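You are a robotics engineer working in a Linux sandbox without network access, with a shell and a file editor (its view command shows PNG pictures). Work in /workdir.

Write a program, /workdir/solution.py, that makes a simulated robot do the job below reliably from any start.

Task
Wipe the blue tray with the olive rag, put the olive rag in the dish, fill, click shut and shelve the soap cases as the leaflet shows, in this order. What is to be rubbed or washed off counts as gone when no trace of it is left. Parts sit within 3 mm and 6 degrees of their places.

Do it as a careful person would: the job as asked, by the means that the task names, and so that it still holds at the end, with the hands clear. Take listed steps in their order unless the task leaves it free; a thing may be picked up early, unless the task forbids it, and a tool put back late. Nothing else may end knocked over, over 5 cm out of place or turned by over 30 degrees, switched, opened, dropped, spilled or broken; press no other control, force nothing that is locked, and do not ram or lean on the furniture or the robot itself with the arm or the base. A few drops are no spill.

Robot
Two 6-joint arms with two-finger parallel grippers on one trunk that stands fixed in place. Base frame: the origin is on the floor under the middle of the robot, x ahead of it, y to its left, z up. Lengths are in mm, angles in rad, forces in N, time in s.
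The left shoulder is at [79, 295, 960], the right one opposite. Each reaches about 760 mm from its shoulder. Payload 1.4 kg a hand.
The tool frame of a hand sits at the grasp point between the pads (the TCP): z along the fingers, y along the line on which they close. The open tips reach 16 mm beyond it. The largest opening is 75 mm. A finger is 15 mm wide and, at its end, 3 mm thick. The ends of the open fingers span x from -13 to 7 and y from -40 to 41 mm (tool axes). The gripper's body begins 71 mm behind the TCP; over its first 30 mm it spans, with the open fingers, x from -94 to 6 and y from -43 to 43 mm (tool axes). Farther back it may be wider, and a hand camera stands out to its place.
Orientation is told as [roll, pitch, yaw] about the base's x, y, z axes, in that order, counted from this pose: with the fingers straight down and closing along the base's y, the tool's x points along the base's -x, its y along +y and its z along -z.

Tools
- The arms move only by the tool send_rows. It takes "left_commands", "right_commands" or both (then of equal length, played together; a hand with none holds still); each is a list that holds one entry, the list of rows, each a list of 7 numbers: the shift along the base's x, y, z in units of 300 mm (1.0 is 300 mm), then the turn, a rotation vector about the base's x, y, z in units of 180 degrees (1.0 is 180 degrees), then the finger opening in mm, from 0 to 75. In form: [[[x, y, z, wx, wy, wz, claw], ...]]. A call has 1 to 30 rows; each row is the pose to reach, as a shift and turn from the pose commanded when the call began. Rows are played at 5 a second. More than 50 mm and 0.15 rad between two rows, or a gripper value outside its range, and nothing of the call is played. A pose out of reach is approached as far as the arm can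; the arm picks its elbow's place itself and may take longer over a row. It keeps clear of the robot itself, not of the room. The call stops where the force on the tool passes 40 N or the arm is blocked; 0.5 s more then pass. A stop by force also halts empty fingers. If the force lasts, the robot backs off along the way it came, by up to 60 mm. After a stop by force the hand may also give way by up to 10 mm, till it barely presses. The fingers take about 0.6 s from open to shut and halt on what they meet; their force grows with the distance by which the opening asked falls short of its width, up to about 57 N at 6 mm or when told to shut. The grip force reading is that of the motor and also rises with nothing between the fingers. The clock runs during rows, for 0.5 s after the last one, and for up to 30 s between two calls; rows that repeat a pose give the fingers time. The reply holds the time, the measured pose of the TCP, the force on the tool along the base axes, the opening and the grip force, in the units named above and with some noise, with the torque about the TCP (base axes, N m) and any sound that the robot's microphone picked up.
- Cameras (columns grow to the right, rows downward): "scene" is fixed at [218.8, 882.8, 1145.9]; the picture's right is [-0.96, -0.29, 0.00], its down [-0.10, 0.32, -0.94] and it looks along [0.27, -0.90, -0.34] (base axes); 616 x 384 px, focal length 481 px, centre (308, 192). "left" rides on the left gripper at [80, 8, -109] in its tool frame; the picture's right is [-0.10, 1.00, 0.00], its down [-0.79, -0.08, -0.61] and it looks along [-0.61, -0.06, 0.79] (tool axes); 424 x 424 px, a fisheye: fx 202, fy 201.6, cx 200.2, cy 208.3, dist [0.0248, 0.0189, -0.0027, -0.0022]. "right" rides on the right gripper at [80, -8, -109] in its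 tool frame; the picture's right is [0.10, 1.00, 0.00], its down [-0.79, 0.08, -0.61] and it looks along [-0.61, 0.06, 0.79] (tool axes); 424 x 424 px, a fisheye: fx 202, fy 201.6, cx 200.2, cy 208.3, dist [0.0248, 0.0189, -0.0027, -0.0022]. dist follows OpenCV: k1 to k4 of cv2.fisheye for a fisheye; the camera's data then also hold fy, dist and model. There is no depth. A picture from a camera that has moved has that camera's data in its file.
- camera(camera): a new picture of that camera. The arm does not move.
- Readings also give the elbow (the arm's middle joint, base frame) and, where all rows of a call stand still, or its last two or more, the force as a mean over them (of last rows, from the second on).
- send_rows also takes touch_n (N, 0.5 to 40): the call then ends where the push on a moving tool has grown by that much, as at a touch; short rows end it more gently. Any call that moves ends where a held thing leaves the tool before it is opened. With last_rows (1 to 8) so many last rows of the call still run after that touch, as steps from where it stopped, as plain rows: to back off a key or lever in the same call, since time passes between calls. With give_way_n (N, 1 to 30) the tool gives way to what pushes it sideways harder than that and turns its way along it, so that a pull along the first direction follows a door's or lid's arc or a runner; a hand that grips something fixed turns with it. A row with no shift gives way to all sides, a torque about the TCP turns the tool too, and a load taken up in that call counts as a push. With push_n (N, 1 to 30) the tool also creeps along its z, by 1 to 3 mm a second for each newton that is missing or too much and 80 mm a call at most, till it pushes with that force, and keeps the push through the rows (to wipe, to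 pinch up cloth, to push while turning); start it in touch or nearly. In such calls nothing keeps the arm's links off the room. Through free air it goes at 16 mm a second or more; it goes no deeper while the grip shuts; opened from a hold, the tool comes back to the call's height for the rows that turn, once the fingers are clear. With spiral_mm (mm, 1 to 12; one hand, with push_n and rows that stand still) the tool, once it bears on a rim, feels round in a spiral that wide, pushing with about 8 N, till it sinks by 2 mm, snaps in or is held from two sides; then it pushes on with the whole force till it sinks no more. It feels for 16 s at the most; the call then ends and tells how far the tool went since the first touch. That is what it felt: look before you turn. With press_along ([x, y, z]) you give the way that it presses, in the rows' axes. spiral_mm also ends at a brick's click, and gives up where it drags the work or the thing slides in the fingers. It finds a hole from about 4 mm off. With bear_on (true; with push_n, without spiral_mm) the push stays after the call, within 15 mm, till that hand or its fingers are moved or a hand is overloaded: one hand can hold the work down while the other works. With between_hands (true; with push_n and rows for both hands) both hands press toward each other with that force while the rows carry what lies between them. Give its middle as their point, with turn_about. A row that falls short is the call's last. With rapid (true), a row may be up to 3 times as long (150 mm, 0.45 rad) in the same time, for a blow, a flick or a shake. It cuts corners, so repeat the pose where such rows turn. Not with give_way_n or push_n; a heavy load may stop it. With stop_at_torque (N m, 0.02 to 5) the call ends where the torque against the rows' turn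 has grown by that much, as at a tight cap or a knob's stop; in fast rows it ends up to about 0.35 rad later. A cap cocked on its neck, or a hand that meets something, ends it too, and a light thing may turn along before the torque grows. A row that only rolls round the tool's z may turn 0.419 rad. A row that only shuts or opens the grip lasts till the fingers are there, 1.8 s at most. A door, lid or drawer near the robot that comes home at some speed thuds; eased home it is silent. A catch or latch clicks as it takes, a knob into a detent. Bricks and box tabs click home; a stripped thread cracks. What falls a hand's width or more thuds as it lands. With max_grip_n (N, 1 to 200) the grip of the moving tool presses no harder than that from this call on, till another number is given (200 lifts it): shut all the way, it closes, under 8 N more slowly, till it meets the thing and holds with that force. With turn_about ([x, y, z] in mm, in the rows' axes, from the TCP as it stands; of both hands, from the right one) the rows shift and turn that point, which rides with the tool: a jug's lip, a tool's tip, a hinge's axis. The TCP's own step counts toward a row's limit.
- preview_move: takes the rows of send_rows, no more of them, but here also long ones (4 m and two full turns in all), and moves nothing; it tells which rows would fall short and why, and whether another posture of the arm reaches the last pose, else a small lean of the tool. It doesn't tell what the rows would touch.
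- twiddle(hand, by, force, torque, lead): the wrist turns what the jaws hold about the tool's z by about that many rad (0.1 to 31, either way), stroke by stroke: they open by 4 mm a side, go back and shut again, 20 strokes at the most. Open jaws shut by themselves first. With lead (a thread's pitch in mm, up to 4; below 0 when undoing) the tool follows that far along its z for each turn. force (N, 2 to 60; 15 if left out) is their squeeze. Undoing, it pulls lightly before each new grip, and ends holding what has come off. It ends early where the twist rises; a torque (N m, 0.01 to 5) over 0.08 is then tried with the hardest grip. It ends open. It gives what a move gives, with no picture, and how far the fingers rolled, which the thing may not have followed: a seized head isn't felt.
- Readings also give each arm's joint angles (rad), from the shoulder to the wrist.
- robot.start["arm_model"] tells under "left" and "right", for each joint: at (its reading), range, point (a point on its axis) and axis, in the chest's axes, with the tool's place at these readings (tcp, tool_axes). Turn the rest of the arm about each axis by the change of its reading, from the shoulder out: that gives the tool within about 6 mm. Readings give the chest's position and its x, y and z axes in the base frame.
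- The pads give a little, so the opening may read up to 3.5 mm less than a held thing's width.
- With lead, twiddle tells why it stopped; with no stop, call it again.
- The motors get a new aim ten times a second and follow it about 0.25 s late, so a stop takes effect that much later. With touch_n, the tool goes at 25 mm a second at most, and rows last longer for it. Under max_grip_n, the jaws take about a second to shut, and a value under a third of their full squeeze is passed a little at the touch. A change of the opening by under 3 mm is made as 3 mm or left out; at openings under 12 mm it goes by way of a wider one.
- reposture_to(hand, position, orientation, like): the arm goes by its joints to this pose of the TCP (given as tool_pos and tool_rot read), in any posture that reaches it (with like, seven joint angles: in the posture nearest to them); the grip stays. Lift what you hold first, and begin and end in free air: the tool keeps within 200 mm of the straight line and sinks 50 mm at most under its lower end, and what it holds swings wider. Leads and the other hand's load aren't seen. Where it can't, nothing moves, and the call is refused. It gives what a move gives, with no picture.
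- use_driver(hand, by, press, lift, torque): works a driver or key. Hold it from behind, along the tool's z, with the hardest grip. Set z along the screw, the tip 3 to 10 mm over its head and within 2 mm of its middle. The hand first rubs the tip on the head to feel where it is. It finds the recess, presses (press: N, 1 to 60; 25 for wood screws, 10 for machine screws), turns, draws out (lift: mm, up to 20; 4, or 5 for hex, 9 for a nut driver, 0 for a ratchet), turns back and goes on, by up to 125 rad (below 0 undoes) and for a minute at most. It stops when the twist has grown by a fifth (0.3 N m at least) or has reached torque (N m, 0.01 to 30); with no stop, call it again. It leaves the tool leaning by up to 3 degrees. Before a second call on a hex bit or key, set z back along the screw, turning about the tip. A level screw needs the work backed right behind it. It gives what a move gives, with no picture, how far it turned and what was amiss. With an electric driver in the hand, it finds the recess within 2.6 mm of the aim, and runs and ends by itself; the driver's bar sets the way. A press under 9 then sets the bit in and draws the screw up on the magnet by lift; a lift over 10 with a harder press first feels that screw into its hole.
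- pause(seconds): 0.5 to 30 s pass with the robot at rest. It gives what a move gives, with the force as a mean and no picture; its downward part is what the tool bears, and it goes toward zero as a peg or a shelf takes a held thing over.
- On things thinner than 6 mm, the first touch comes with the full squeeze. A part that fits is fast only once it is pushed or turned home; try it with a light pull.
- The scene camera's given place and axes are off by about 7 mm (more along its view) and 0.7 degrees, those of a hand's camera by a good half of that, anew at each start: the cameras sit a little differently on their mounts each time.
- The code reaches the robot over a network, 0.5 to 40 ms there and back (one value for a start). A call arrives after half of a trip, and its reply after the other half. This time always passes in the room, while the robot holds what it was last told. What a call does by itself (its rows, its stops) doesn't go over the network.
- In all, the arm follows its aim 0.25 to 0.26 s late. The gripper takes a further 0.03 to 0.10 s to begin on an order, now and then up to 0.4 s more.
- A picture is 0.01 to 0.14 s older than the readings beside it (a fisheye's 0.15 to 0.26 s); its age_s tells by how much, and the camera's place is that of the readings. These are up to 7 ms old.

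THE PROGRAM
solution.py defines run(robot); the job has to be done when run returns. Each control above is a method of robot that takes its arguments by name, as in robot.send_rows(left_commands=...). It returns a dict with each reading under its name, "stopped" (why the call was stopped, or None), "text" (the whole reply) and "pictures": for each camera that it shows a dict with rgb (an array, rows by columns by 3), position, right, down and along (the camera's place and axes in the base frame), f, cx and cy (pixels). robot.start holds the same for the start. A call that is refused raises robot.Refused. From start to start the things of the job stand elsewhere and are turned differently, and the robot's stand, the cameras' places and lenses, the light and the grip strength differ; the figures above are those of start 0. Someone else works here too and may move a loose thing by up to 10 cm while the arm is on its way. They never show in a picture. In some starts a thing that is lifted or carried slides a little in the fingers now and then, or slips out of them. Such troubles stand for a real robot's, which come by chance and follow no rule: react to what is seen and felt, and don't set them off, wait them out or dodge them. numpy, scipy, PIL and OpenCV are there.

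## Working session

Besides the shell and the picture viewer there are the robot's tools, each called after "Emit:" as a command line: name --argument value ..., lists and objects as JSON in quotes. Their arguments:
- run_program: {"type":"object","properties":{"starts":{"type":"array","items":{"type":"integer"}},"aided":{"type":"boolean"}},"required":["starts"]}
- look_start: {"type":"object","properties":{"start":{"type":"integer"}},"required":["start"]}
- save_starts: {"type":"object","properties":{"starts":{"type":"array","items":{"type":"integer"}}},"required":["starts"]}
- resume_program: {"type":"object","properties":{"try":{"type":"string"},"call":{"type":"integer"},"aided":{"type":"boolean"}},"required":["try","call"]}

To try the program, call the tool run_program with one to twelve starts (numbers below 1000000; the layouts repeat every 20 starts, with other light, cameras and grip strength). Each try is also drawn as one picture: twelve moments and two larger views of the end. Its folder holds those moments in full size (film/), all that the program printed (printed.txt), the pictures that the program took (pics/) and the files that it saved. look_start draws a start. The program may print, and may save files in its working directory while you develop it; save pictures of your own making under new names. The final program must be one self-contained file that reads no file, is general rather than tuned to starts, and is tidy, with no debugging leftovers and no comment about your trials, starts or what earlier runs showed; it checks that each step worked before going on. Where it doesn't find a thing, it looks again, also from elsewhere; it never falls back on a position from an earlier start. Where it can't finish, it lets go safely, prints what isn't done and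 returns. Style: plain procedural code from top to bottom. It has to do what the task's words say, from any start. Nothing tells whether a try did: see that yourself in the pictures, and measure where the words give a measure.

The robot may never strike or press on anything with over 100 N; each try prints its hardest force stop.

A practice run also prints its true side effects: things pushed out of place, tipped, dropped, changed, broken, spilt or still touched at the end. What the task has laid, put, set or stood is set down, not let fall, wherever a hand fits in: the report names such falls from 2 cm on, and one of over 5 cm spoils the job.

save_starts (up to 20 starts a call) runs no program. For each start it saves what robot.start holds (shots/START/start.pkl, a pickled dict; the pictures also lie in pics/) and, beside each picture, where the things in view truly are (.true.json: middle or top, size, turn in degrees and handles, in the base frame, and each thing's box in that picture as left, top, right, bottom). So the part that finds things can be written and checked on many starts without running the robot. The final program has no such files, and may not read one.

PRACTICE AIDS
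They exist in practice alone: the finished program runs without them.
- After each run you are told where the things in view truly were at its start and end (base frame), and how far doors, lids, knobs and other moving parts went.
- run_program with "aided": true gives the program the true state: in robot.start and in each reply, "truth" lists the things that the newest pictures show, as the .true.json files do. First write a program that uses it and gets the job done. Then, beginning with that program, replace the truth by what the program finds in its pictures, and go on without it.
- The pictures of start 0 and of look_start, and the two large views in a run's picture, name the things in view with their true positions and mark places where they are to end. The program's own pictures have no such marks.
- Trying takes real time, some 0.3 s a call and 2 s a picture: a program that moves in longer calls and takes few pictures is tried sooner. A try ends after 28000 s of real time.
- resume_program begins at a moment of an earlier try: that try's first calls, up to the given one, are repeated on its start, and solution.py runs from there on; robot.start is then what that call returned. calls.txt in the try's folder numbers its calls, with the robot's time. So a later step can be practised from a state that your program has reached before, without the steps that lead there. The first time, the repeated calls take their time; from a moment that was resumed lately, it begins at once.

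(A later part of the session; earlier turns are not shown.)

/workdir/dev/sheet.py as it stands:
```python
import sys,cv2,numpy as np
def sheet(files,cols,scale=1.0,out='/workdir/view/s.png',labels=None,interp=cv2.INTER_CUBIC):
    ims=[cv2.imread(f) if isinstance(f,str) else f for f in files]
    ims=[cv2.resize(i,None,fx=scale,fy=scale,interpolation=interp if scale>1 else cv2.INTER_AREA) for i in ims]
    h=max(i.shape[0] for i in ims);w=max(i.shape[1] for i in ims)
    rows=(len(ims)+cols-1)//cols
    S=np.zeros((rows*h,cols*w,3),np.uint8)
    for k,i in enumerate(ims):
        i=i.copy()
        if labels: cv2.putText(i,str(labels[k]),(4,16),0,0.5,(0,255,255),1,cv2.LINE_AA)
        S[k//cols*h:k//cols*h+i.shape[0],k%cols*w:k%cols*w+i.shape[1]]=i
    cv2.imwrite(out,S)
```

View /workdir/view/c.png

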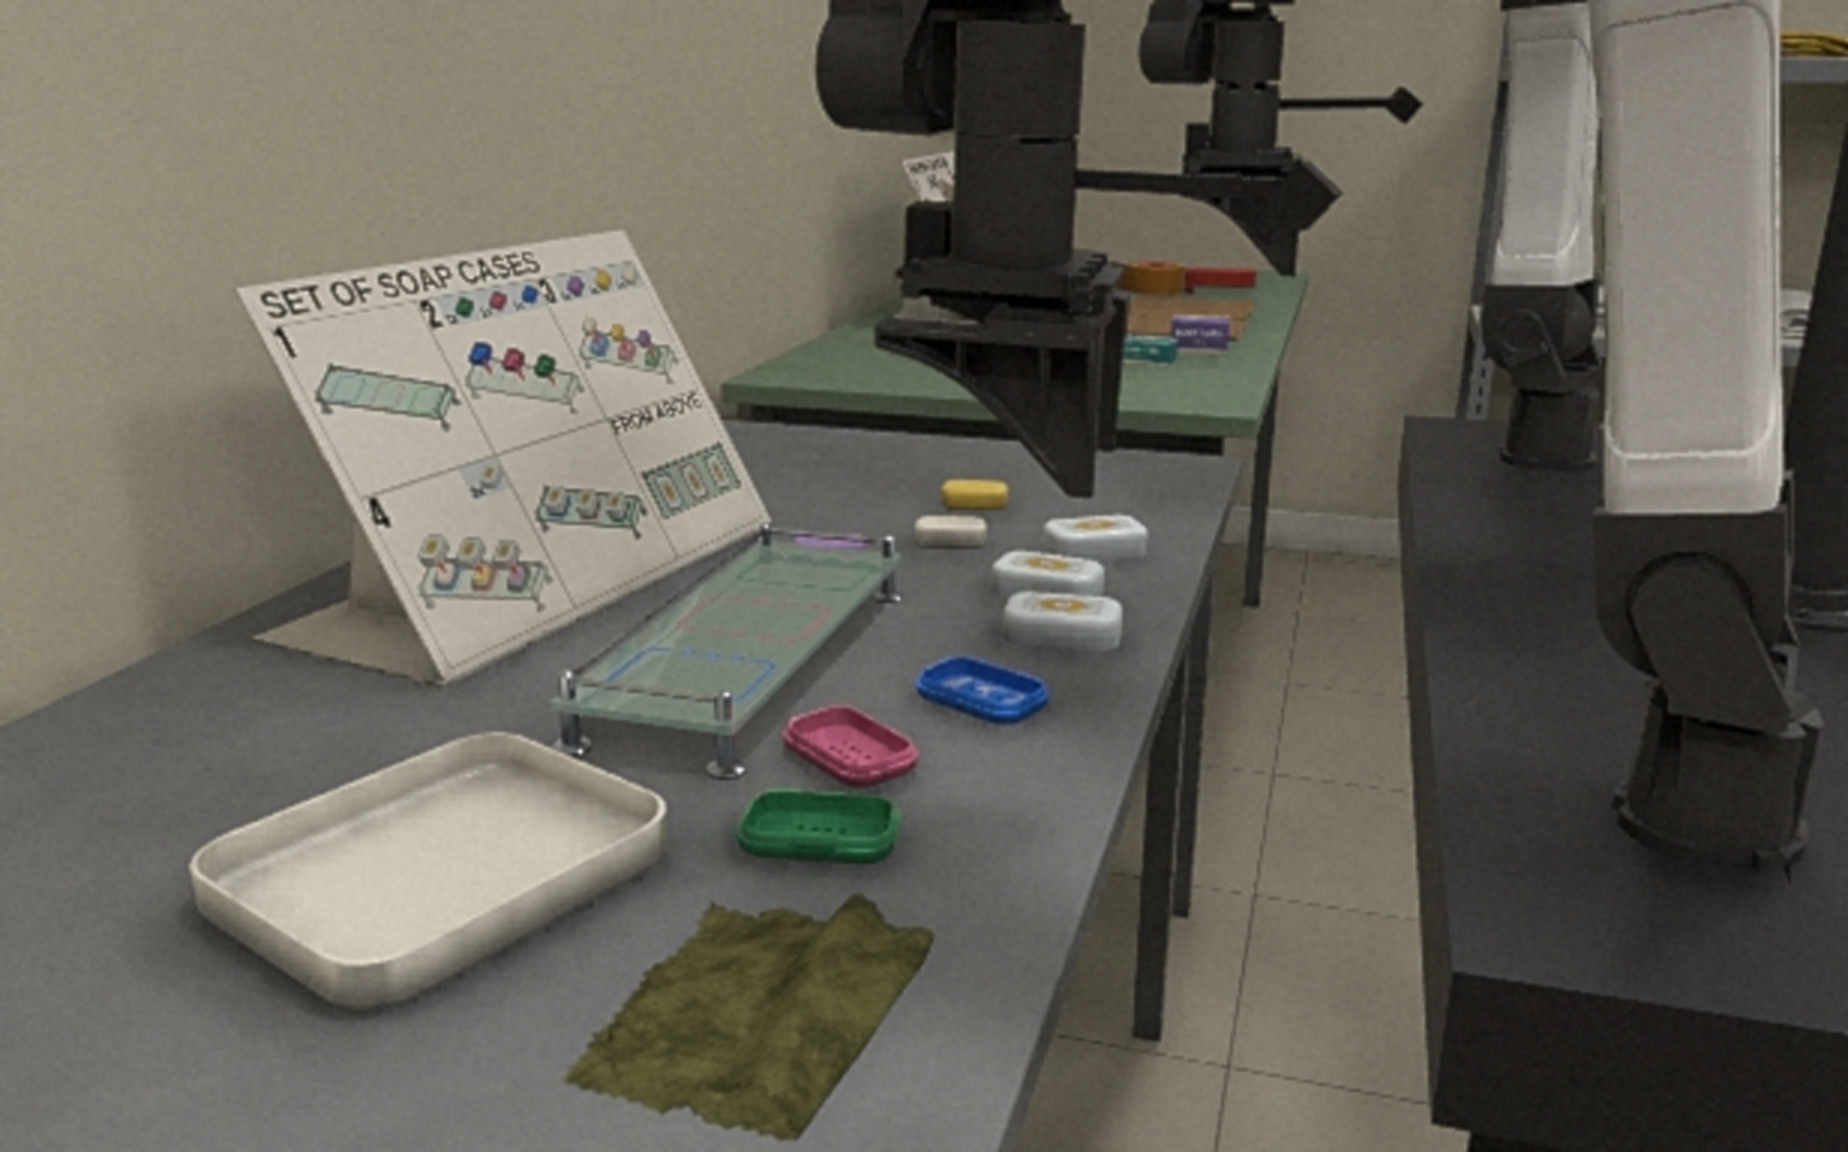

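View /workdir/view/a.png

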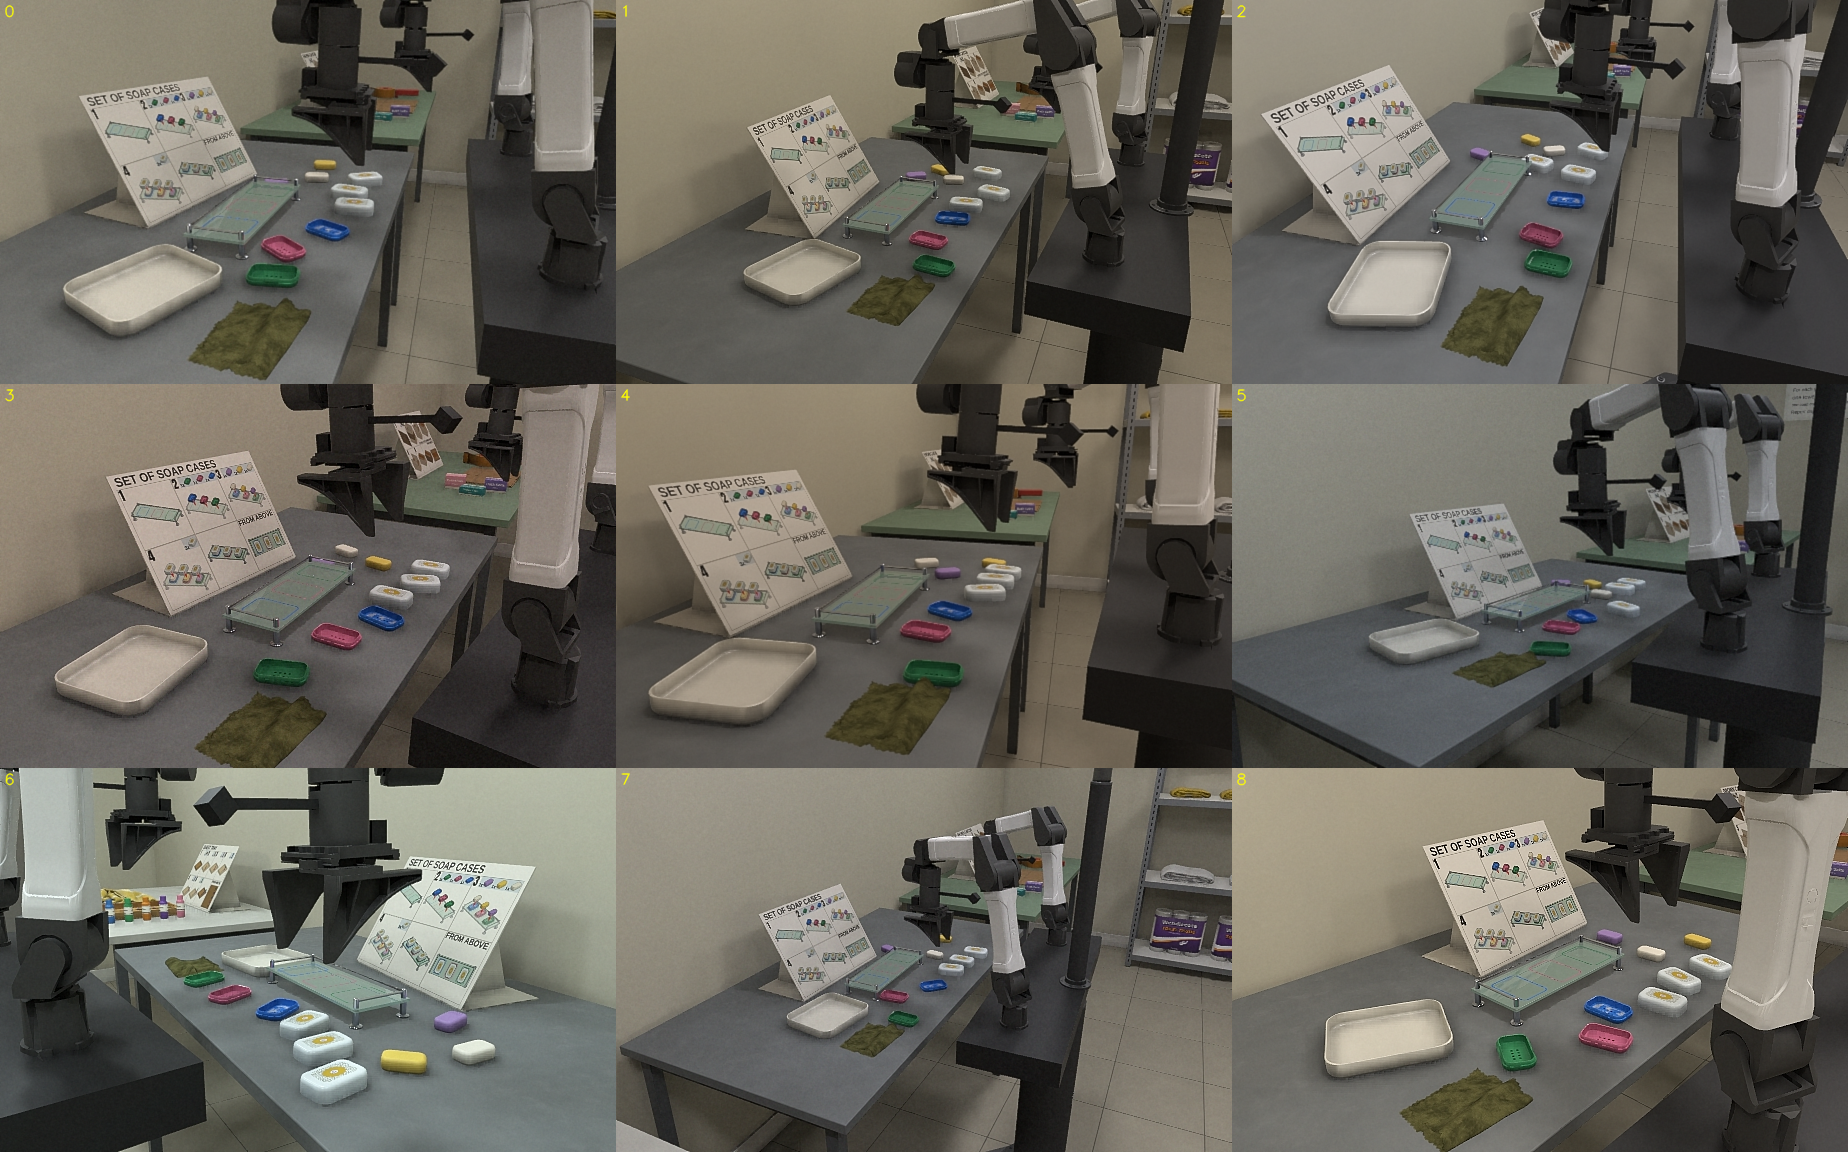

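View /workdir/view/b.png

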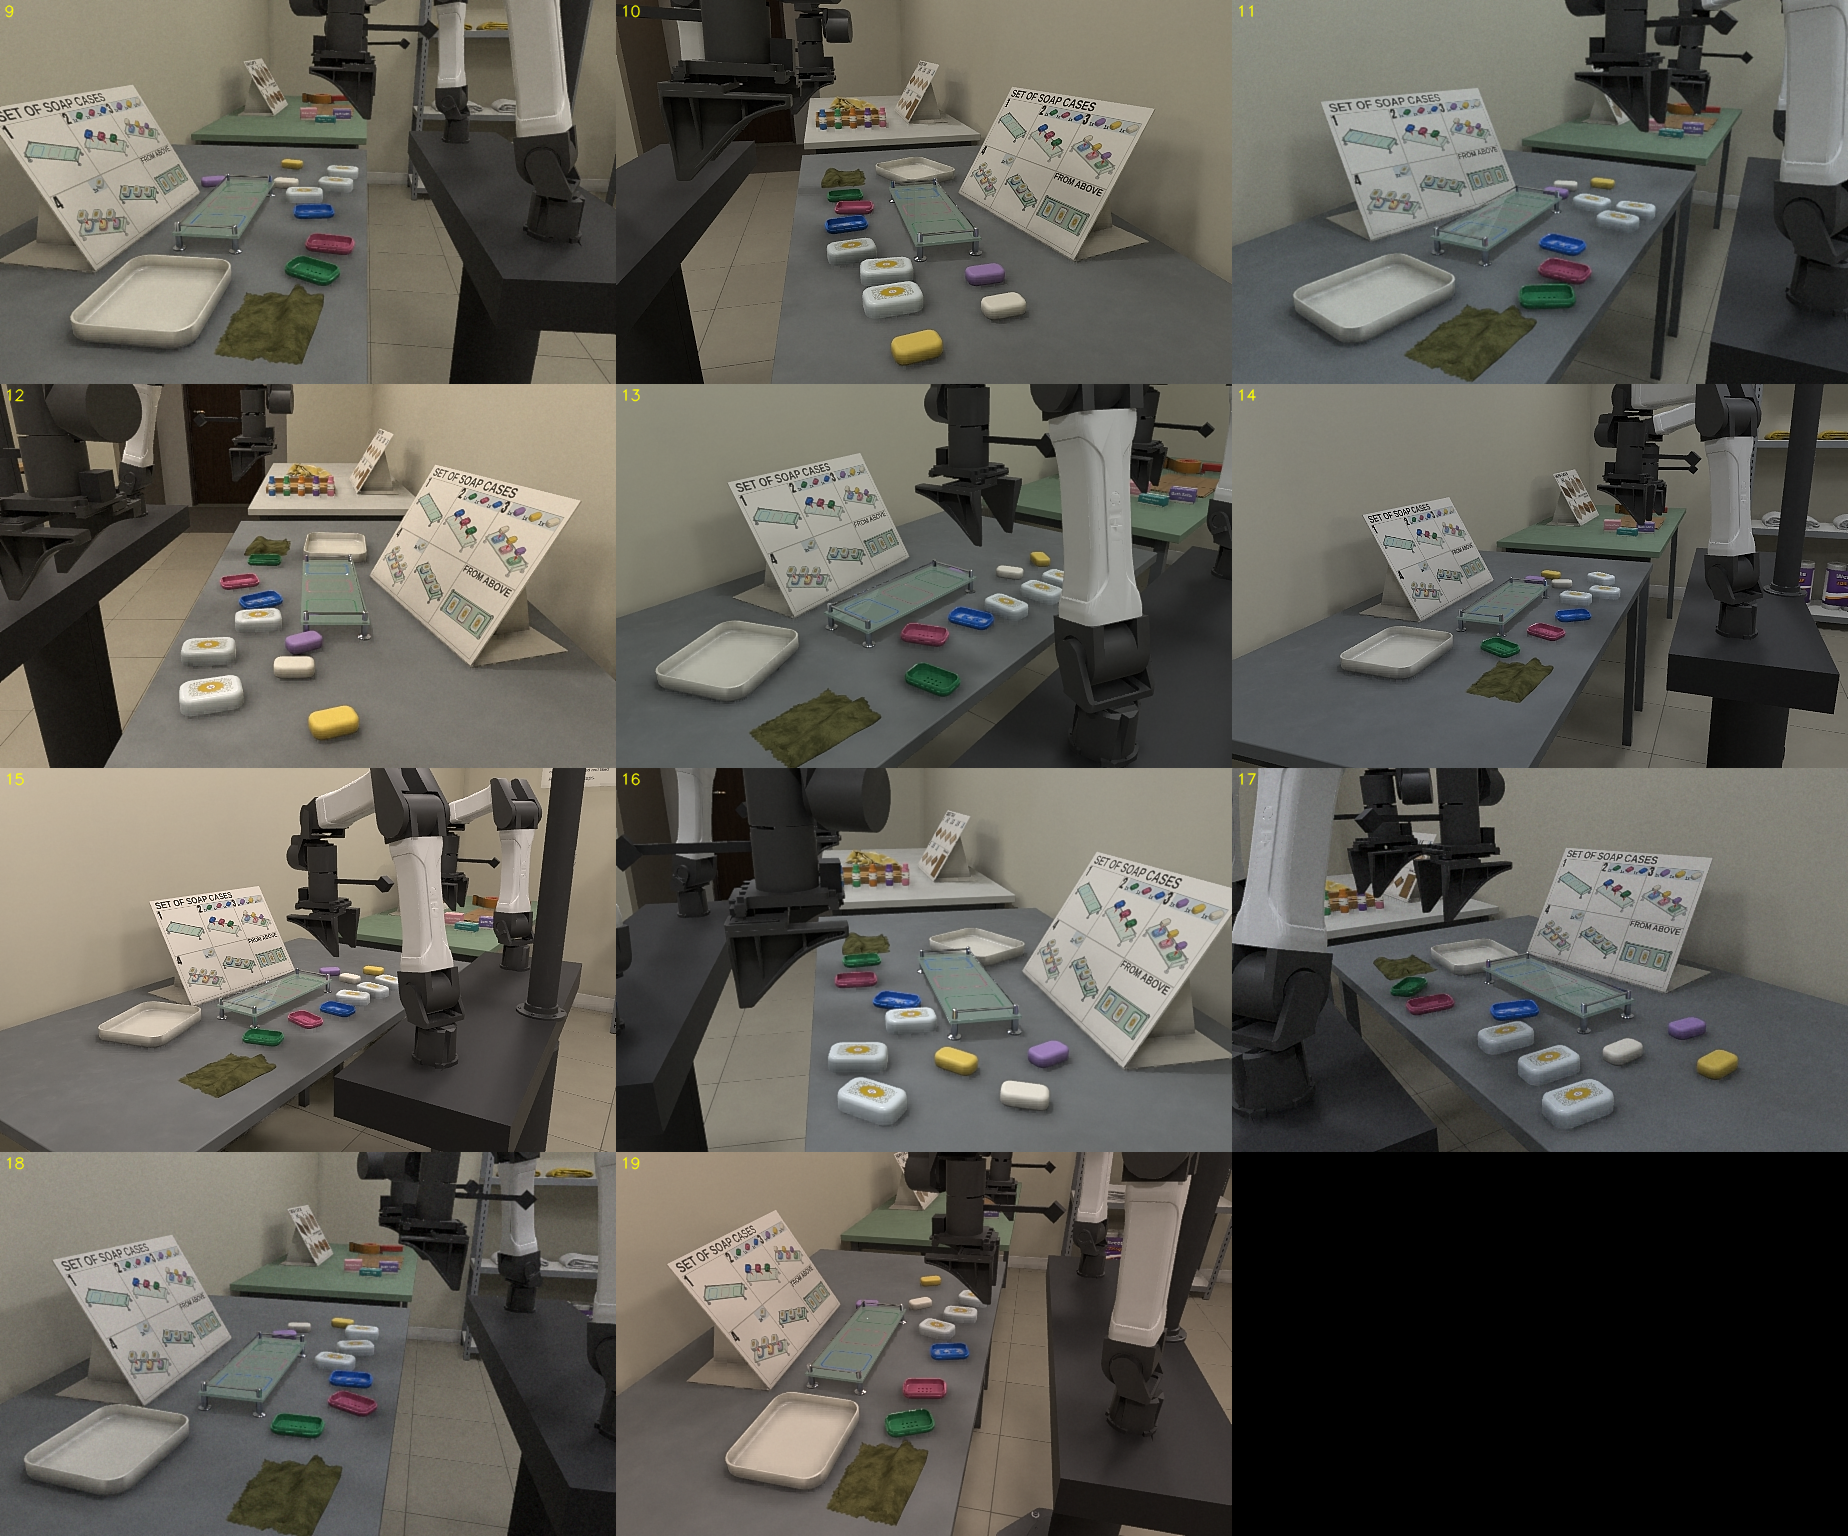

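```bash
cd /workdir/dev; cat > kin.py <<'E'
import numpy as np, pickle
from scipy.spatial.transform import Rotation as Rot
R0=np.diag([-1.,1,-1])
def rv(v): return Rot.from_rotvec(v).as_matrix()
def lg(R): return Rot.from_matrix(R).as_rotvec()
def rpy(a): return Rot.from_euler('xyz',a).as_matrix()@R0
IDX=[0,1,3,4,5,6]
def fk(m,q,chest=np.array([0.2,-0.1,960.1]),jac=False):
    R=np.eye(3);t=np.zeros(3);ax=[];pt=[]
    for i in IDX:
        a=np.array(m['axis'][i]);a/=np.linalg.norm(a);p=np.array(m['point'][i])
        ax.append(R@a);pt.append(R@p+t+chest)
        Ri=rv(a*(q[i]-m['at'][i]))
        t=t+R@(p-Ri@p);R=R@Ri
    P=R@np.array(m['tcp'])+t+chest
    U,_,V=np.linalg.svd(np.array(m['tool_axes']).T)
    Rt=R@U@V
    if jac:
        J=np.array([np.r_[np.cross(a,P-p),a] for a,p in zip(ax,pt)]).T
        return P,Rt,J,np.array(pt),np.array(ax)
    return P,Rt
def ik(m,P,R,q0=None):
    q=np.array(m['at'] if q0 is None else q0,float)
    lo,hi=np.array(m['range']).T
    for it in range(60):
        p,r,J,_,_=fk(m,q,jac=True)
        e=np.r_[P-p,200*lg(R@r.T)];J=J.copy();J[3:]*=200
        d=np.linalg.solve(J.T@J+100*np.eye(6),J.T@e)
        d*=min(1,0.3/max(abs(d).max(),1e-9))
        q[IDX]+=d;q=np.clip(q,lo,hi)
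        if np.linalg.norm(e)<0.01:break
    return q,np.linalg.norm(e)
E
python3 - <<'E'
from kin import *
np.set_printoptions(precision=2,suppress=True,linewidth=150)
s=pickle.load(open('../shots/0/start.pkl','rb'))
m=s['arm_model']['left']
for P in [(434,10,750),(468,-78,750),(490,-85,750),(620,100,790),(620,0,790),(660,0,790),(660,0,850),(750,250,800),(400,300,750),(450,100,900),(300,100,950)]:
    print(P)
    for pit in [0,10,20,30,40]:
        q,e=ik(m,np.array(P,float),rpy([0,-np.radians(pit),0]))
        print('   ',pit,q[IDX],round(e,1))
for i in range(20):
    s=pickle.load(open(f'../shots/{i}/start.pkl','rb'))
    print(i,s['left_tool_pos'],s['left_tool_rot'],s['right_tool_pos'],s['right_tool_rot'],s['chest position'],s['pictures']['scene']['position'],s['pictures']['scene']['f'],[s['pictures'][c][k] for c in ['left','right'] for k in ['f','cx','cy']],s['pictures']['left']['dist'])
E
```

```text
(434, 10, 750)
    0 [0.61 1.19 0.89 1.06 1.57 0.61] 0.0
    10 [0.64 1.02 1.22 0.76 1.67 0.63] 0.0
    20 [0.68 0.9  1.47 0.5  1.79 0.65] 0.0
    30 [0.72 0.81 1.67 0.25 1.91 0.65] 0.0
    40 [ 0.77  0.77  1.84 -0.01  2.03  0.64] 0.0
(468, -78, 750)
    0 [0.7  1.58 0.1  1.39 1.57 0.7 ] 41.1
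    10 [0.73 1.57 0.1  1.31 1.69 0.72] 17.4
    20 [0.77 1.32 0.62 0.94 1.81 0.74] 0.0
    30 [0.81 1.14 1.03 0.6  1.94 0.73] 0.0
    40 [0.85 1.04 1.27 0.32 2.07 0.71] 0.0
(490, -85, 750)
    0 [0.68 1.6  0.06 1.38 1.57 0.69] 56.4
    10 [0.71 1.55 0.14 1.25 1.68 0.71] 32.9
    20 [0.75 1.42 0.42 1.02 1.81 0.72] 9.1
    30 [0.79 1.25 0.79 0.71 1.93 0.71] 0.0
    40 [0.82 1.13 1.11 0.39 2.06 0.69] 0.0
(620, 100, 790)
    0 [0.32 1.3  0.52 1.1  1.57 0.33] 68.7
    10 [0.33 1.54 0.04 1.31 1.63 0.33] 47.8
    20 [0.35 1.54 0.03 1.2  1.69 0.33] 18.4
    30 [0.37 1.21 0.73 0.71 1.75 0.32] 0.0
    40 [0.39 1.03 1.16 0.3  1.82 0.3 ] 0.0
(620, 0, 790)
    0 [0.46 1.32 0.5  1.06 1.57 0.48] 96.3
    10 [0.48 1.32 0.51 0.96 1.65 0.48] 70.5
    20 [0.5  1.54 0.07 1.14 1.73 0.47] 50.5
    30 [0.53 1.56 0.04 1.03 1.82 0.46] 22.8
    40 [0.55 1.34 0.54 0.65 1.91 0.44] 0.0
(660, 0, 790)
    0 [0.43 1.34 0.49 1.04 1.57 0.46] 124.5
    10 [0.45 1.33 0.5  0.91 1.65 0.45] 95.9
    20 [0.47 1.33 0.51 0.78 1.72 0.43] 68.2
    30 [0.49 1.54 0.09 0.95 1.81 0.43] 49.3
    40 [0.52 1.57 0.08 0.82 1.89 0.4 ] 22.5
(660, 0, 850)
    0 [0.43 1.27 0.44 1.2  1.57 0.45] 138.7
    10 [0.45 1.26 0.44 1.08 1.65 0.45] 110.1
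    20 [0.47 1.26 0.45 0.97 1.73 0.44] 81.6
    30 [0.49 1.26 0.46 0.84 1.81 0.42] 53.7
    40 [0.52 1.27 0.49 0.69 1.89 0.4 ] 26.2
(750, 250, 800)
    0 [0.07 1.33 0.47 1.04 1.57 0.07] 146.5
    10 [0.07 1.33 0.48 0.91 1.58 0.07] 114.6
    20 [0.07 1.33 0.49 0.77 1.6  0.07] 83.7
    30 [0.08 1.34 0.5  0.63 1.61 0.06] 54.0
    40 [0.08 1.59 0.03 0.77 1.62 0.06] 29.3
(400, 300, 750)
    0 [-0.    0.73  1.81  0.6   1.57 -0.  ] 0.0
    10 [-0.    0.6   2.03  0.34  1.57 -0.  ] 0.0
    20 [-0.    0.5   2.23  0.06  1.57 -0.  ] 0.0
    30 [-0.    0.44  2.42 -0.24  1.57 -0.  ] 0.0
    40 [-0.    0.44  2.59 -0.59  1.57 -0.  ] 0.0
(450, 100, 900)
    0 [0.43 0.89 0.86 1.39 1.57 0.43] 0.0
    10 [0.46 0.69 1.2  1.1  1.65 0.45] 0.0
    20 [0.49 0.53 1.46 0.84 1.73 0.47] 0.0
    30 [0.53 0.4  1.69 0.58 1.82 0.47] 0.0
    40 [0.56 0.3  1.9  0.32 1.92 0.45] 0.0
(300, 100, 950)
    0 [0.61 0.29 1.61 1.24 1.57 0.61] 0.0
    10 [0.67 0.16 1.75 1.09 1.68 0.66] 0.0
    20 [0.73 0.04 1.89 0.94 1.8  0.7 ] 0.0
    30 [ 0.8  -0.07  2.03  0.79  1.94  0.73] 0.0
    40 [ 0.88 -0.16  2.17  0.64  2.09  0.74] 0.0
0 [332.0, 210.9, 976.4] [-0.004, 0.005, -0.002] [278.0, -439.0, 995.8] [-0.011, 0.002, -0.003] [0.2, -0.1, 960.1] [ 218.8  882.8 1145.9] 480.8 [202.0, 200.2, 208.3, 202.0, 200.2, 208.3] [ 0.02  0.02 -0.   -0.  ]
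1 [359.4, 230.8, 977.6] [-0.007, -0.003, 0.0] [285.3, -429.0, 973.5] [-0.014, 0.0, -0.005] [0.1, -0.0, 959.9] [  -8.6 1202.4 1296.9] 527.5 [202.0, 200.2, 208.3, 202.0, 200.2, 208.3] [ 0.02  0.02 -0.   -0.  ]
2 [305.7, 134.2, 997.9] [-0.007, 0.001, 0.004] [266.7, -460.3, 978.7] [-0.012, 0.002, -0.002] [-0.0, 0.1, 960.0] [ 238.1  836.3 1268.2] 434.8 [202.0, 200.2, 208.3, 202.0, 200.2, 208.3] [ 0.02  0.02 -0.   -0.  ]
3 [288.8, 270.0, 1021.6] [-0.009, -0.014, 0.0] [297.5, -405.2, 975.5] [-0.007, 0.002, -0.003] [-0.2, -0.3, 960.1] [  -1.6  867.9 1208.1] 506.5 [202.0, 200.2, 208.3, 202.0, 200.2, 208.3] [ 0.02  0.02 -0.   -0.  ]
4 [316.5, 231.6, 976.3] [-0.004, 0.014, 0.002] [293.4, -414.0, 973.9] [-0.01, 0.004, -0.002] [0.0, 0.0, 960.1] [ 132.7  944.1 1094.1] 502.0 [202.0, 200.2, 208.3, 202.0, 200.2, 208.3] [ 0.02  0.02 -0.   -0.  ]
5 [303.8, 136.6, 977.3] [-0.011, 0.002, 0.0] [253.7, -476.0, 974.7] [-0.012, 0.002, -0.002] [0.0, -0.1, 960.0] [ -64.9 1121.  1144.6] 527.5 [202.0, 200.2, 208.3, 202.0, 200.2, 208.3] [ 0.02  0.02 -0.   -0.  ]
6 [257.7, 86.3, 1024.9] [-0.007, 0.002, -0.004] [255.3, -472.7, 975.0] [-0.012, 0.002, -0.005] [0.1, -0.0, 960.0] [ -26.4 -872.1 1079.7] 527.5 [202.0, 200.2, 208.3, 202.0, 200.2, 208.3] [ 0.02  0.02 -0.   -0.  ]
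7 [301.2, 147.6, 998.2] [0.002, -0.012, 0.0] [266.1, -454.7, 974.7] [-0.005, 0.016, 0.01] [0.0, -0.1, 960.2] [-174.  1435.6 1500.1] 527.5 [202.0, 200.2, 208.3, 202.0, 200.2, 208.3] [ 0.02  0.02 -0.   -0.  ]
8 [273.7, 192.1, 1034.1] [0.002, -0.005, -0.002] [286.7, -424.5, 974.9] [-0.011, 0.003, 0.0] [0.1, 0.1, 960.0] [ -78.3  733.4 1246.4] 527.5 [202.0, 200.2, 208.3, 202.0, 200.2, 208.3] [ 0.02  0.02 -0.   -0.  ]
9 [308.4, 129.4, 1002.8] [0.004, -0.004, 0.0] [272.4, -451.6, 974.5] [-0.01, 0.005, -0.002] [-0.1, -0.1, 959.9] [ 346.6  906.7 1108.6] 459.2 [202.0, 200.2, 208.3, 202.0, 200.2, 208.3] [ 0.02  0.02 -0.   -0.  ]
10 [306.2, 250.1, 976.7] [0.003, -0.004, 0.0] [295.3, -413.3, 1022.5] [-0.009, 0.002, -0.002] [0.2, -0.1, 960.2] [ 451.8 -866.7 1122.6] 458.5 [202.0, 200.2, 208.3, 202.0, 200.2, 208.3] [ 0.02  0.02 -0.   -0.  ]
11 [284.6, 173.1, 1032.4] [-0.007, 0.0, 0.0] [284.5, -429.4, 975.4] [-0.009, -0.002, -0.004] [0.0, 0.0, 960.0] [ 148.1  887.1 1135.3] 505.3 [202.0, 200.2, 208.3, 202.0, 200.2, 208.3] [ 0.02  0.02 -0.   -0.  ]
12 [349.5, 282.1, 976.9] [0.005, -0.004, 0.0] [287.9, -426.1, 973.8] [-0.012, 0.0, -0.002] [0.0, 0.0, 960.1] [ 613.4 -865.4 1148.2] 458.6 [202.0, 200.2, 208.3, 202.0, 200.2, 208.3] [ 0.02  0.02 -0.   -0.  ]
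13 [301.9, 139.8, 1008.2] [-0.009, 0.0, -0.002] [275.8, -449.6, 976.1] [-0.014, 0.002, -0.004] [-0.1, 0.1, 960.0] [ -73.5  753.8 1231.9] 527.5 [202.0, 200.2, 208.3, 202.0, 200.2, 208.3] [ 0.02  0.02 -0.   -0.  ]
14 [250.4, 107.2, 1030.0] [-0.007, 0.002, -0.004] [277.6, -443.9, 973.7] [-0.009, 0.005, -0.004] [-0.1, -0.0, 959.8] [ 101.8 1221.1 1186.4] 527.5 [202.0, 200.2, 208.3, 202.0, 200.2, 208.3] [ 0.02  0.02 -0.   -0.  ]
15 [301.5, 142.8, 976.9] [-0.003, -0.002, 0.0] [258.8, -469.8, 979.1] [-0.013, 0.0, -0.004] [-0.1, 0.1, 959.9] [-163.2 1040.8 1213.8] 527.5 [202.0, 200.2, 208.3, 202.0, 200.2, 208.3] [ 0.02  0.02 -0.   -0.  ]
16 [302.9, 138.2, 976.7] [-0.003, 0.002, 0.0] [271.4, -456.7, 975.1] [-0.014, 0.0, -0.002] [-0.2, -0.0, 960.1] [ 341.4 -941.7 1154.7] 521.5 [202.0, 200.2, 208.3, 202.0, 200.2, 208.3] [ 0.02  0.02 -0.   -0.  ]
17 [297.0, 146.4, 977.0] [-0.007, 0.009, -0.005] [317.3, -104.6, 977.4] [-0.001, -0.007, 0.005] [-0.2, 0.1, 960.1] [  15.5 -788.8 1114.7] 506.5 [202.0, 200.2, 208.3, 202.0, 200.2, 208.3] [ 0.02  0.02 -0.   -0.  ]
18 [259.8, 84.7, 1000.6] [0.0, -0.004, -0.004] [297.7, -147.7, 1007.7] [0.007, 0.0, 0.0] [-0.0, -0.0, 960.0] [ 349.9  880.8 1139.7] 489.7 [202.0, 200.2, 208.3, 202.0, 200.2, 208.3] [ 0.02  0.02 -0.   -0.  ]
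19 [283.6, 177.6, 1000.3] [0.002, -0.005, -0.002] [279.4, -438.2, 974.6] [-0.012, 0.0, -0.005] [-0.1, 0.1, 960.2] [ 235.5  839.  1277.1] 437.4 [202.0, 200.2, 208.3, 202.0, 200.2, 208.3] [ 0.02  0.02 -0.   -0.  ]
```

Emit:
look_start --start 8

```text
time_s: 0.0
left_tool_pos: [273.7, 192.1, 1034.1]
left_tool_rot: [0.002, -0.005, -0.002]
left_contact_force: [-0.8, -0.3, -0.2]
left_torque: [0.0, 0.01, 0.01]
left_finger_gap: 74.9
left_finger_force: 0.0
left_joint angles: [0.4, 0.044, 0.0, 1.566, 1.529, 1.574, 0.398]
left_elbow: [88.9, 288.0, 1223.9]
right_tool_pos: [286.7, -424.5, 974.9]
right_tool_rot: [-0.011, 0.003, 0.0]
right_contact_force: [0.5, -0.3, 0.3]
right_torque: [0.01, 0.0, -0.01]
right_finger_gap: 74.9
right_finger_force: 0.1
right_joint angles: [-0.424, 0.098, 0.0, 1.744, 1.299, 1.583, -0.424]
right_elbow: [102.0, -318.8, 1222.9]
chest position: [0.1, 0.1, 960.0]
chest axes: [[1.0, 0.0, 0.0], [0.0, 1.0, 0.0], [0.0, 0.0, 1.0]]
pictures: runs/002_start8/pics/000_scene.png, runs/002_start8/pics/000_right.png, runs/002_start8/pics/000_left.png
```

```bash
cd /workdir; cat > dev/explib.py <<'E'
import numpy as np, pickle, time
from scipy.spatial.transform import Rotation as Rot
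R0=np.diag([-1.,1,-1])
def rv(v): return Rot.from_rotvec(v).as_matrix()
def lg(R): return Rot.from_matrix(R).as_rotvec()
def rpy(a): return Rot.from_euler('xyz',a).as_matrix()@R0
def ori(yaw,tilt,roll=0): return rv([0,0,np.radians(yaw)])@rv([0,-np.radians(tilt),0])@rv([np.radians(roll),0,0])@R0
LOG=[];CMD={};G={}
def init(robot):
    G['r']=robot;G['last']=robot.start
    for h in ('left','right'):
        CMD[h]=[np.array(robot.start[h+'_tool_pos']),rpy(robot.start[h+'_tool_rot']),robot.start[h+'_finger_gap']]
    LOG.append(('start',None,robot.start))
def rec(k,a,r,show=False):
    LOG.append((k,a,r));G['last']=r
    if show: print(k,r['text'])
    return r
def move(h,P=None,R=None,g=None,step=40,hold=0,show=False,**kw):
    p0,r0,g0=CMD[h]
    P=p0 if P is None else np.array(P,float);R=r0 if R is None else R;g=g0 if g is None else g
    w=lg(R@r0.T);n=max(1,int(np.ceil(max(np.linalg.norm(P-p0)/step,np.linalg.norm(w)/0.12))))
    rows=[[*((P-p0)*k/n/300),*(w*k/n/np.pi),min(75,g)] for k in range(1,n+1)]
    rows+=[rows[-1]]*hold
    rows=[[float(x) for x in r] for r in rows]
    r=G['r'].send_rows(**{h+'_commands':[rows]},**kw)
    CMD[h]=[P,R,g]
    if r['stopped']:
        print('STOP',r['stopped']);CMD[h]=[np.array(r[h+'_tool_pos']),rpy(r[h+'_tool_rot']),g]
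    print(h,'cmd',np.round(P,1),'got',r[h+'_tool_pos'],'rot err',np.round(np.degrees(lg(rpy(r[h+'_tool_rot'])@R.T)),2),'F',r[h+'_contact_force'],'gap',r[h+'_finger_gap'],r[h+'_finger_force'],'pics',list(r.get('pictures',{})),'t',r['time_s'])
    return rec('move',(h,P,R,g),r,show)
def shot(c,show=False):
    return rec('cam',c,G['r'].camera(camera=c),show)
def save(): pickle.dump(LOG,open('log.pkl','wb'))
E
cat dev/explib.py > solution.py; cat >> solution.py <<'E'
def run(robot):
    init(robot)
    print([a for a in dir(robot) if not a.startswith('__')])
    T={t['name']:t for t in robot.start['truth']} if isinstance(robot.start['truth'],list) else None
    print(robot.start['truth'])
    move('left',[470,200,950],ori(0,55),show=True);shot('left',True)
    move('left',[600,60,930],ori(-15,62));shot('left')
    move('left',[600,60,850],ori(-10,40));shot('left')
    move('left',[500,100,900],ori(0,15));shot('left')
    move('left',[440,10,830],ori(-23,10));shot('left')
    move('left',[440,10,790],ori(-23,10));shot('left')
    move('left',[440,10,790],ori(-23,10),g=0,hold=3);shot('left')
    move('left',[440,10,830],ori(-23,10),g=75);
    move('left',[480,117,830],ori(-35,0));shot('left')
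    move('left',[480,217,810],ori(9,0));shot('left')
    move('left',[440,371,850],ori(0,0));shot('left')
    move('left',[380,300,950],ori(0,0));shot('left')
    move('right',[400,-300,950],ori(0,0));shot('right')
    move('right',[417,-332,810],ori(32,0));shot('right')
    move('right',[545,-314,800],ori(13,10));shot('right')
    move('right',[520,-200,880],ori(13,20));shot('right')
    move('right',[600,-100,850],ori(0,35));shot('right')
    move('right',[420,-100,860],ori(0,0));shot('right')
    shot('scene')
    save()
E
```

```text
(no output)
```

Emit:
run_program --starts '[0]' --aided true

```text
start 0: the program ran to its end; ended at 27 s after 36 calls; force stops 0; side effects: none; picture: runs/003_start0/film.png
truly, at the start (base frame, mm): olive rag middle [446.0, 371.0, 745.0], its own corners [[513.0, 446.0, 742.0], [503.0, 298.0, 745.0], [470.0, 293.0, 741.0], [499.0, 435.0, 756.0]], 54% lying open; blue tray middle [434.0, 10.0, 748.0], turned -113.0 degrees; dish top [653.0, 313.0, 744.0], turned -111.0 degrees; white guest soap middle [545.0, -314.0, 750.0], turned -77.0 degrees; pink tray middle [492.0, 117.0, 748.0], turned -125.0 degrees; yellow guest soap middle [555.0, -438.0, 750.0], turned -80.0 degrees; green tray middle [474.0, 217.0, 748.0], turned -81.0 degrees; purple guest soap middle [633.0, -234.0, 750.0], turned -68.0 degrees; patterned lid middle [405.0, -124.0, 752.0], turned -85.0 degrees; patterned lid middle [435.0, -215.0, 752.0], turned -98.0 degrees; patterned lid middle [417.0, -332.0, 752.0], turned -58.0 degrees; enamel dish middle [653.0, 313.0, 754.0], turned -111.0 degrees
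truly, at the end (base frame, mm): olive rag middle [446.0, 371.0, 745.0], its own corners [[513.0, 446.0, 742.0], [503.0, 298.0, 745.0], [470.0, 293.0, 741.0], [499.0, 435.0, 756.0]], 54% lying open; blue tray middle [434.0, 10.0, 748.0], turned -113.0 degrees; dish top [653.0, 313.0, 744.0], turned -111.0 degrees; white guest soap middle [545.0, -314.0, 750.0], turned -77.0 degrees; pink tray middle [492.0, 117.0, 748.0], turned -125.0 degrees; yellow guest soap middle [555.0, -438.0, 750.0], turned -80.0 degrees; green tray middle [474.0, 217.0, 748.0], turned -81.0 degrees; purple guest soap middle [633.0, -234.0, 750.0], turned -68.0 degrees; patterned lid middle [405.0, -124.0, 752.0], turned -85.0 degrees; patterned lid middle [435.0, -215.0, 752.0], turned -98.0 degrees; patterned lid middle [417.0, -332.0, 752.0], turned -58.0 degrees; enamel dish middle [653.0, 313.0, 754.0], turned -111.0 degrees; leaflet middle [852.0, -127.0, 873.0], turned -100.0 degrees
.0, 0.03]
right_finger_gap: 75.0
right_finger_force: 0.1
right_joint angles: [-0.482, 0.091, 0.0, 1.669, 1.379, 1.581, -0.478]
right_elbow: [98.9, -320.1, 1223.1]
left joints allow a turn about the tool's z of: [2.269, -1.92]
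chest position: [0.2, -0.1, 960.1]
chest axes: [[1.0, 0.0, 0.0], [0.0, 1.0, 0.0], [0.0, 0.0, 1.0]]
cam taken
left cmd [600.  60. 930.] got [599.1, 61.5, 933.4] rot err [-0.26 -0.05  0.74] F [-2.9, 2.6, -1.0] gap 75.0 0.0 pics [] t 4.0
left cmd [600.  60. 850.] got [600.1, 59.5, 855.4] rot err [ 0.03 -0.58 -0.2 ] F [-6.0, 2.9, 0.1] gap 75.0 0.1 pics [] t 5.4
left cmd [500. 100. 900.] got [496.9, 100.7, 893.5] rot err [ 0.67  0.9  -0.11] F [1.7, -1.0, 0.1] gap 75.0 0.1 pics [] t 6.8
left cmd [440.  10. 830.] got [441.0, 13.1, 835.1] rot err [ 0.05 -0.17  0.62] F [-2.4, 1.8, -0.3] gap 75.0 0.0 pics [] t 8.2
left cmd [440.  10. 790.] got [442.3, 9.7, 797.1] rot err [-0.28 -0.66  0.48] F [0.5, -0.4, 0.0] gap 75.0 0.1 pics [] t 9.0
left cmd [440.  10. 790.] got [442.5, 9.8, 797.1] rot err [-0.3  -0.71  0.37] F [0.2, 0.1, 1.2] gap 0.0 43.2 pics [] t 10.8
left cmd [440.  10. 830.] got [436.4, 14.8, 818.7] rot err [1.21 1.26 0.07] F [2.4, -1.0, -0.8] gap 75.0 0.0 pics [] t 11.6
left cmd [480. 117. 830.] got [477.3, 114.7, 832.4] rot err [ 0.17 -0.46  0.28] F [-2.3, 0.5, -0.5] gap 75.0 0.0 pics [] t 12.7
left cmd [480. 217. 810.] got [478.2, 217.4, 804.7] rot err [ 0.46  0.77 -0.29] F [5.0, -1.3, -1.1] gap 75.0 0.1 pics [] t 14.7
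left cmd [440. 371. 850.] got [441.8, 373.0, 844.4] rot err [0.11 0.23 0.11] F [5.1, 0.7, -0.5] gap 75.0 0.0 pics [] t 16.4
left cmd [380. 300. 950.] got [380.7, 302.1, 944.4] rot err [0.  0.4 0. ] F [1.3, 0.4, 0.0] gap 75.0 0.1 pics [] t 17.8
right cmd [ 400. -300.  950.] got [399.4, -299.3, 952.1] rot err [ 0.11 -0.06  0.17] F [-3.5, -0.2, -2.3] gap 75.0 0.0 pics [] t 19.4
right cmd [ 417. -332.  810.] got [420.0, -330.6, 814.6] rot err [ 0.02 -0.8  -0.2 ] F [2.4, 0.4, 0.4] gap 75.0 0.1 pics [] t 21.0
right cmd [ 545. -314.  800.] got [545.9, -314.5, 803.5] rot err [-0.22 -0.31  0.36] F [-6.4, 0.1, 0.1] gap 75.0 0.1 pics [] t 22.4
right cmd [ 520. -200.  880.] got [522.0, -200.9, 873.6] rot err [0.08 0.61 0.2 ] F [1.8, 0.0, -0.4] gap 75.0 0.2 pics [] t 23.8
right cmd [ 600. -100.  850.] got [599.3, -100.6, 855.1] rot err [0.47 0.22 0.44] F [-5.0, -3.4, 0.1] gap 75.0 0.1 pics [] t 25.2
right cmd [ 420. -100.  860.] got [420.5, -101.8, 855.2] rot err [-0.4   0.17  0.  ] F [-0.6, -1.3, -2.0] gap 75.0 0.0 pics [] t 27.1
```

```bash
cd /workdir; ls runs/003_start0 runs/003_start0/*/; cut -c1-400 runs/003_start0/printed.txt | head -50; cat runs/003_start0/calls.txt | head -5; cd dev; python3 -c "
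from sheet import *
import glob
f=sorted(glob.glob('../runs/003_start0/pics/*_left.png'))
sheet(f,4,1,'../view/a.png',[x[-12:] for x in f])
f=sorted(glob.glob('../runs/003_start0/pics/*_right.png'))
sheet(f,4,1,'../view/b.png',[x[-12:] for x in f])
"
```

```text
runs/003_start0:
calls.txt
film
film.png
log.pkl
pics
printed.txt
solution.py

runs/003_start0/film/:
00_0s.png
01_5s.png
02_5s.png
03_11s.png
04_11s.png
05_16s.png
06_16s.png
07_22s.png
08_22s.png
09_27s.png
10_27s.png
11_27s.png

runs/003_start0/pics/:
000_left.json
000_left.png
000_right.json
000_right.png
000_scene.json
000_scene.png
002_left.json
002_left.png
004_left.json
004_left.png
007_left.json
007_left.png
009_left.json
009_left.png
011_left.json
011_left.png
013_left.json
013_left.png
016_left.json
016_left.png
019_left.json
019_left.png
021_left.json
021_left.png
024_left.json
024_left.png
026_left.json
026_left.png
028_right.json
028_right.png
030_right.json
030_right.png
033_right.json
033_right.png
035_right.json
035_right.png
037_right.json
037_right.png
039_right.json
039_right.png
040_scene.json
040_scene.png
['Refused', '_answer', '_n', 'start']
[{'name': 'olive rag', 'centre': [446.0, 371.0, 745.0], 'corners': [[513.0, 446.0, 742.0], [398.0, 450.0, 742.0], [386.0, 297.0, 749.0], [503.0, 298.0, 745.0]], 'top_z': 761.0, 'own_corners': [[513.0, 446.0, 742.0], [503.0, 298.0, 745.0], [470.0, 293.0, 741.0], [499.0, 435.0, 756.0]], 'lies_open': 0.54}, {'name': 'blue tray', 'centre': [434.0, 10.0, 748.0], 'size': [56.0, 88.0, 16.0], 'yaw': -113.
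left cmd [470. 200. 950.] got [471.8, 200.2, 952.2] rot err [-0.52 -0.07  0.17] F [-0.6, 0.0, 0.4] gap 75.0 0.1 pics [] t 2.4
move time_s: 2.4
left_tool_pos: [471.8, 200.2, 952.2]
left_tool_rot: [-0.016, -0.961, 0.016]
left_contact_force: [-0.6, 0.0, 0.4]
left_torque: [-0.01, 0.02, 0.01]
left_finger_gap: 75.0
left_finger_force: 0.1
left_joint angles: [0.319, 0.014, 0.0, 2.19, -0.002, 1.829, 0.195]
left_elbow: [83.0, 292.9, 1224.3]
right_tool_pos: [278.1, -439.0, 995.8]
right_tool_rot: [-0.011, 0.002, -0.003]
right_contact_force: [0.4, -0.3, 0.5]
right_torque: [-0.02, 0.0, 0.03]
right_finger_gap: 75.0
right_finger_force: 0.1
right_joint angles: [-0.482, 0.091, 0.0, 1.669, 1.379, 1.581, -0.478]
right_elbow: [98.9, -320.1, 1223.1]
left joints allow a turn about the tool's z of: [2.269, -1.92]
chest position: [0.2, -0.1, 960.1]
chest axes: [[1.0, 0.0, 0.0], [0.0, 1.0, 0.0], [0.0, 0.0, 1.0]]
cam taken
left cmd [600.  60. 930.] got [599.1, 61.5, 933.4] rot err [-0.26 -0.05  0.74] F [-2.9, 2.6, -1.0] gap 75.0 0.0 pics [] t 4.0
left cmd [600.  60. 850.] got [600.1, 59.5, 855.4] rot err [ 0.03 -0.58 -0.2 ] F [-6.0, 2.9, 0.1] gap 75.0 0.1 pics [] t 5.4
left cmd [500. 100. 900.] got [496.9, 100.7, 893.5] rot err [ 0.67  0.9  -0.11] F [1.7, -1.0, 0.1] gap 75.0 0.1 pics [] t 6.8
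left cmd [440.  10. 830.] got [441.0, 13.1, 835.1] rot err [ 0.05 -0.17  0.62] F [-2.4, 1.8, -0.3] gap 75.0 0.0 pics [] t 8.2
left cmd [440.  10. 790.] got [442.3, 9.7, 797.1] rot err [-0.28 -0.66  0.48] F [0.5, -0.4, 0.0] gap 75.0 0.1 pics [] t 9.0
left cmd [440.  10. 790.] got [442.5, 9.8, 797.1] rot err [-0.3  -0.71  0.37] F [0.2, 0.1, 1.2] gap 0.0 43.2 pics [] t 10.8
left cmd [440.  10. 830.] got [436.4, 14.8, 818.7] rot err [1.21 1.26 0.07] F [2.4, -1.0, -0.8] gap 75.0 0.0 pics [] t 11.6
left cmd [480. 117. 830.] got [477.3, 114.7, 832.4] rot err [ 0.17 -0.46  0.28] F [-2.3, 0.5, -0.5] gap 75.0 0.0 pics [] t 12.7
left cmd [480. 217. 810.] got [478.2, 217.4, 804.7] rot err [ 0.46  0.77 -0.29] F [5.0, -1.3, -1.1] gap 75.0 0.1 pics [] t 14.7
left cmd [440. 371. 850.] got [441.8, 373.0, 844.4] rot err [0.11 0.23 0.11] F [5.1, 0.7, -0.5] gap 75.0 0.0 pics [] t 16.4
left cmd [380. 300. 950.] got [380.7, 302.1, 944.4] rot err [0.  0.4 0. ] F [1.3, 0.4, 0.0] gap 75.0 0.1 pics [] t 17.8
right cmd [ 400. -300.  950.] got [399.4, -299.3, 952.1] rot err [ 0.11 -0.06  0.17] F [-3.5, -0.2, -2.3] gap 75.0 0.0 pics [] t 19.4
right cmd [ 417. -332.  810.] got [420.0, -330.6, 814.6] rot err [ 0.02 -0.8  -0.2 ] F [2.4, 0.4, 0.4] gap 75.0 0.1 pics [] t 21.0
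right cmd [ 545. -314.  800.] got [545.9, -314.5, 803.5] rot err [-0.22 -0.31  0.36] F [-6.4, 0.1, 0.1] gap 75.0 0.1 pics [] t 22.4
right cmd [ 520. -200.  880.] got [522.0, -200.9, 873.6] rot err [0.08 0.61 0.2 ] F [1.8, 0.0, -0.4] gap 75.0 0.2 pics [] t 23.8
right cmd [ 600. -100.  850.] got [599.3, -100.6, 855.1] rot err [0.47 0.22 0.44] F [-5.0, -3.4, 0.1] gap 75.0 0.1 pics [] t 25.2
right cmd [ 420. -100.  860.] got [420.5, -101.8, 855.2] rot err [-0.4   0.17  0.  ] F [-0.6, -1.3, -2.0] gap 75.0 0.0 pics [] t 27.1
1 2.4 s send_rows
2 2.4 s camera
3 4.0 s send_rows
4 4.0 s camera
5 5.4 s send_rows
```

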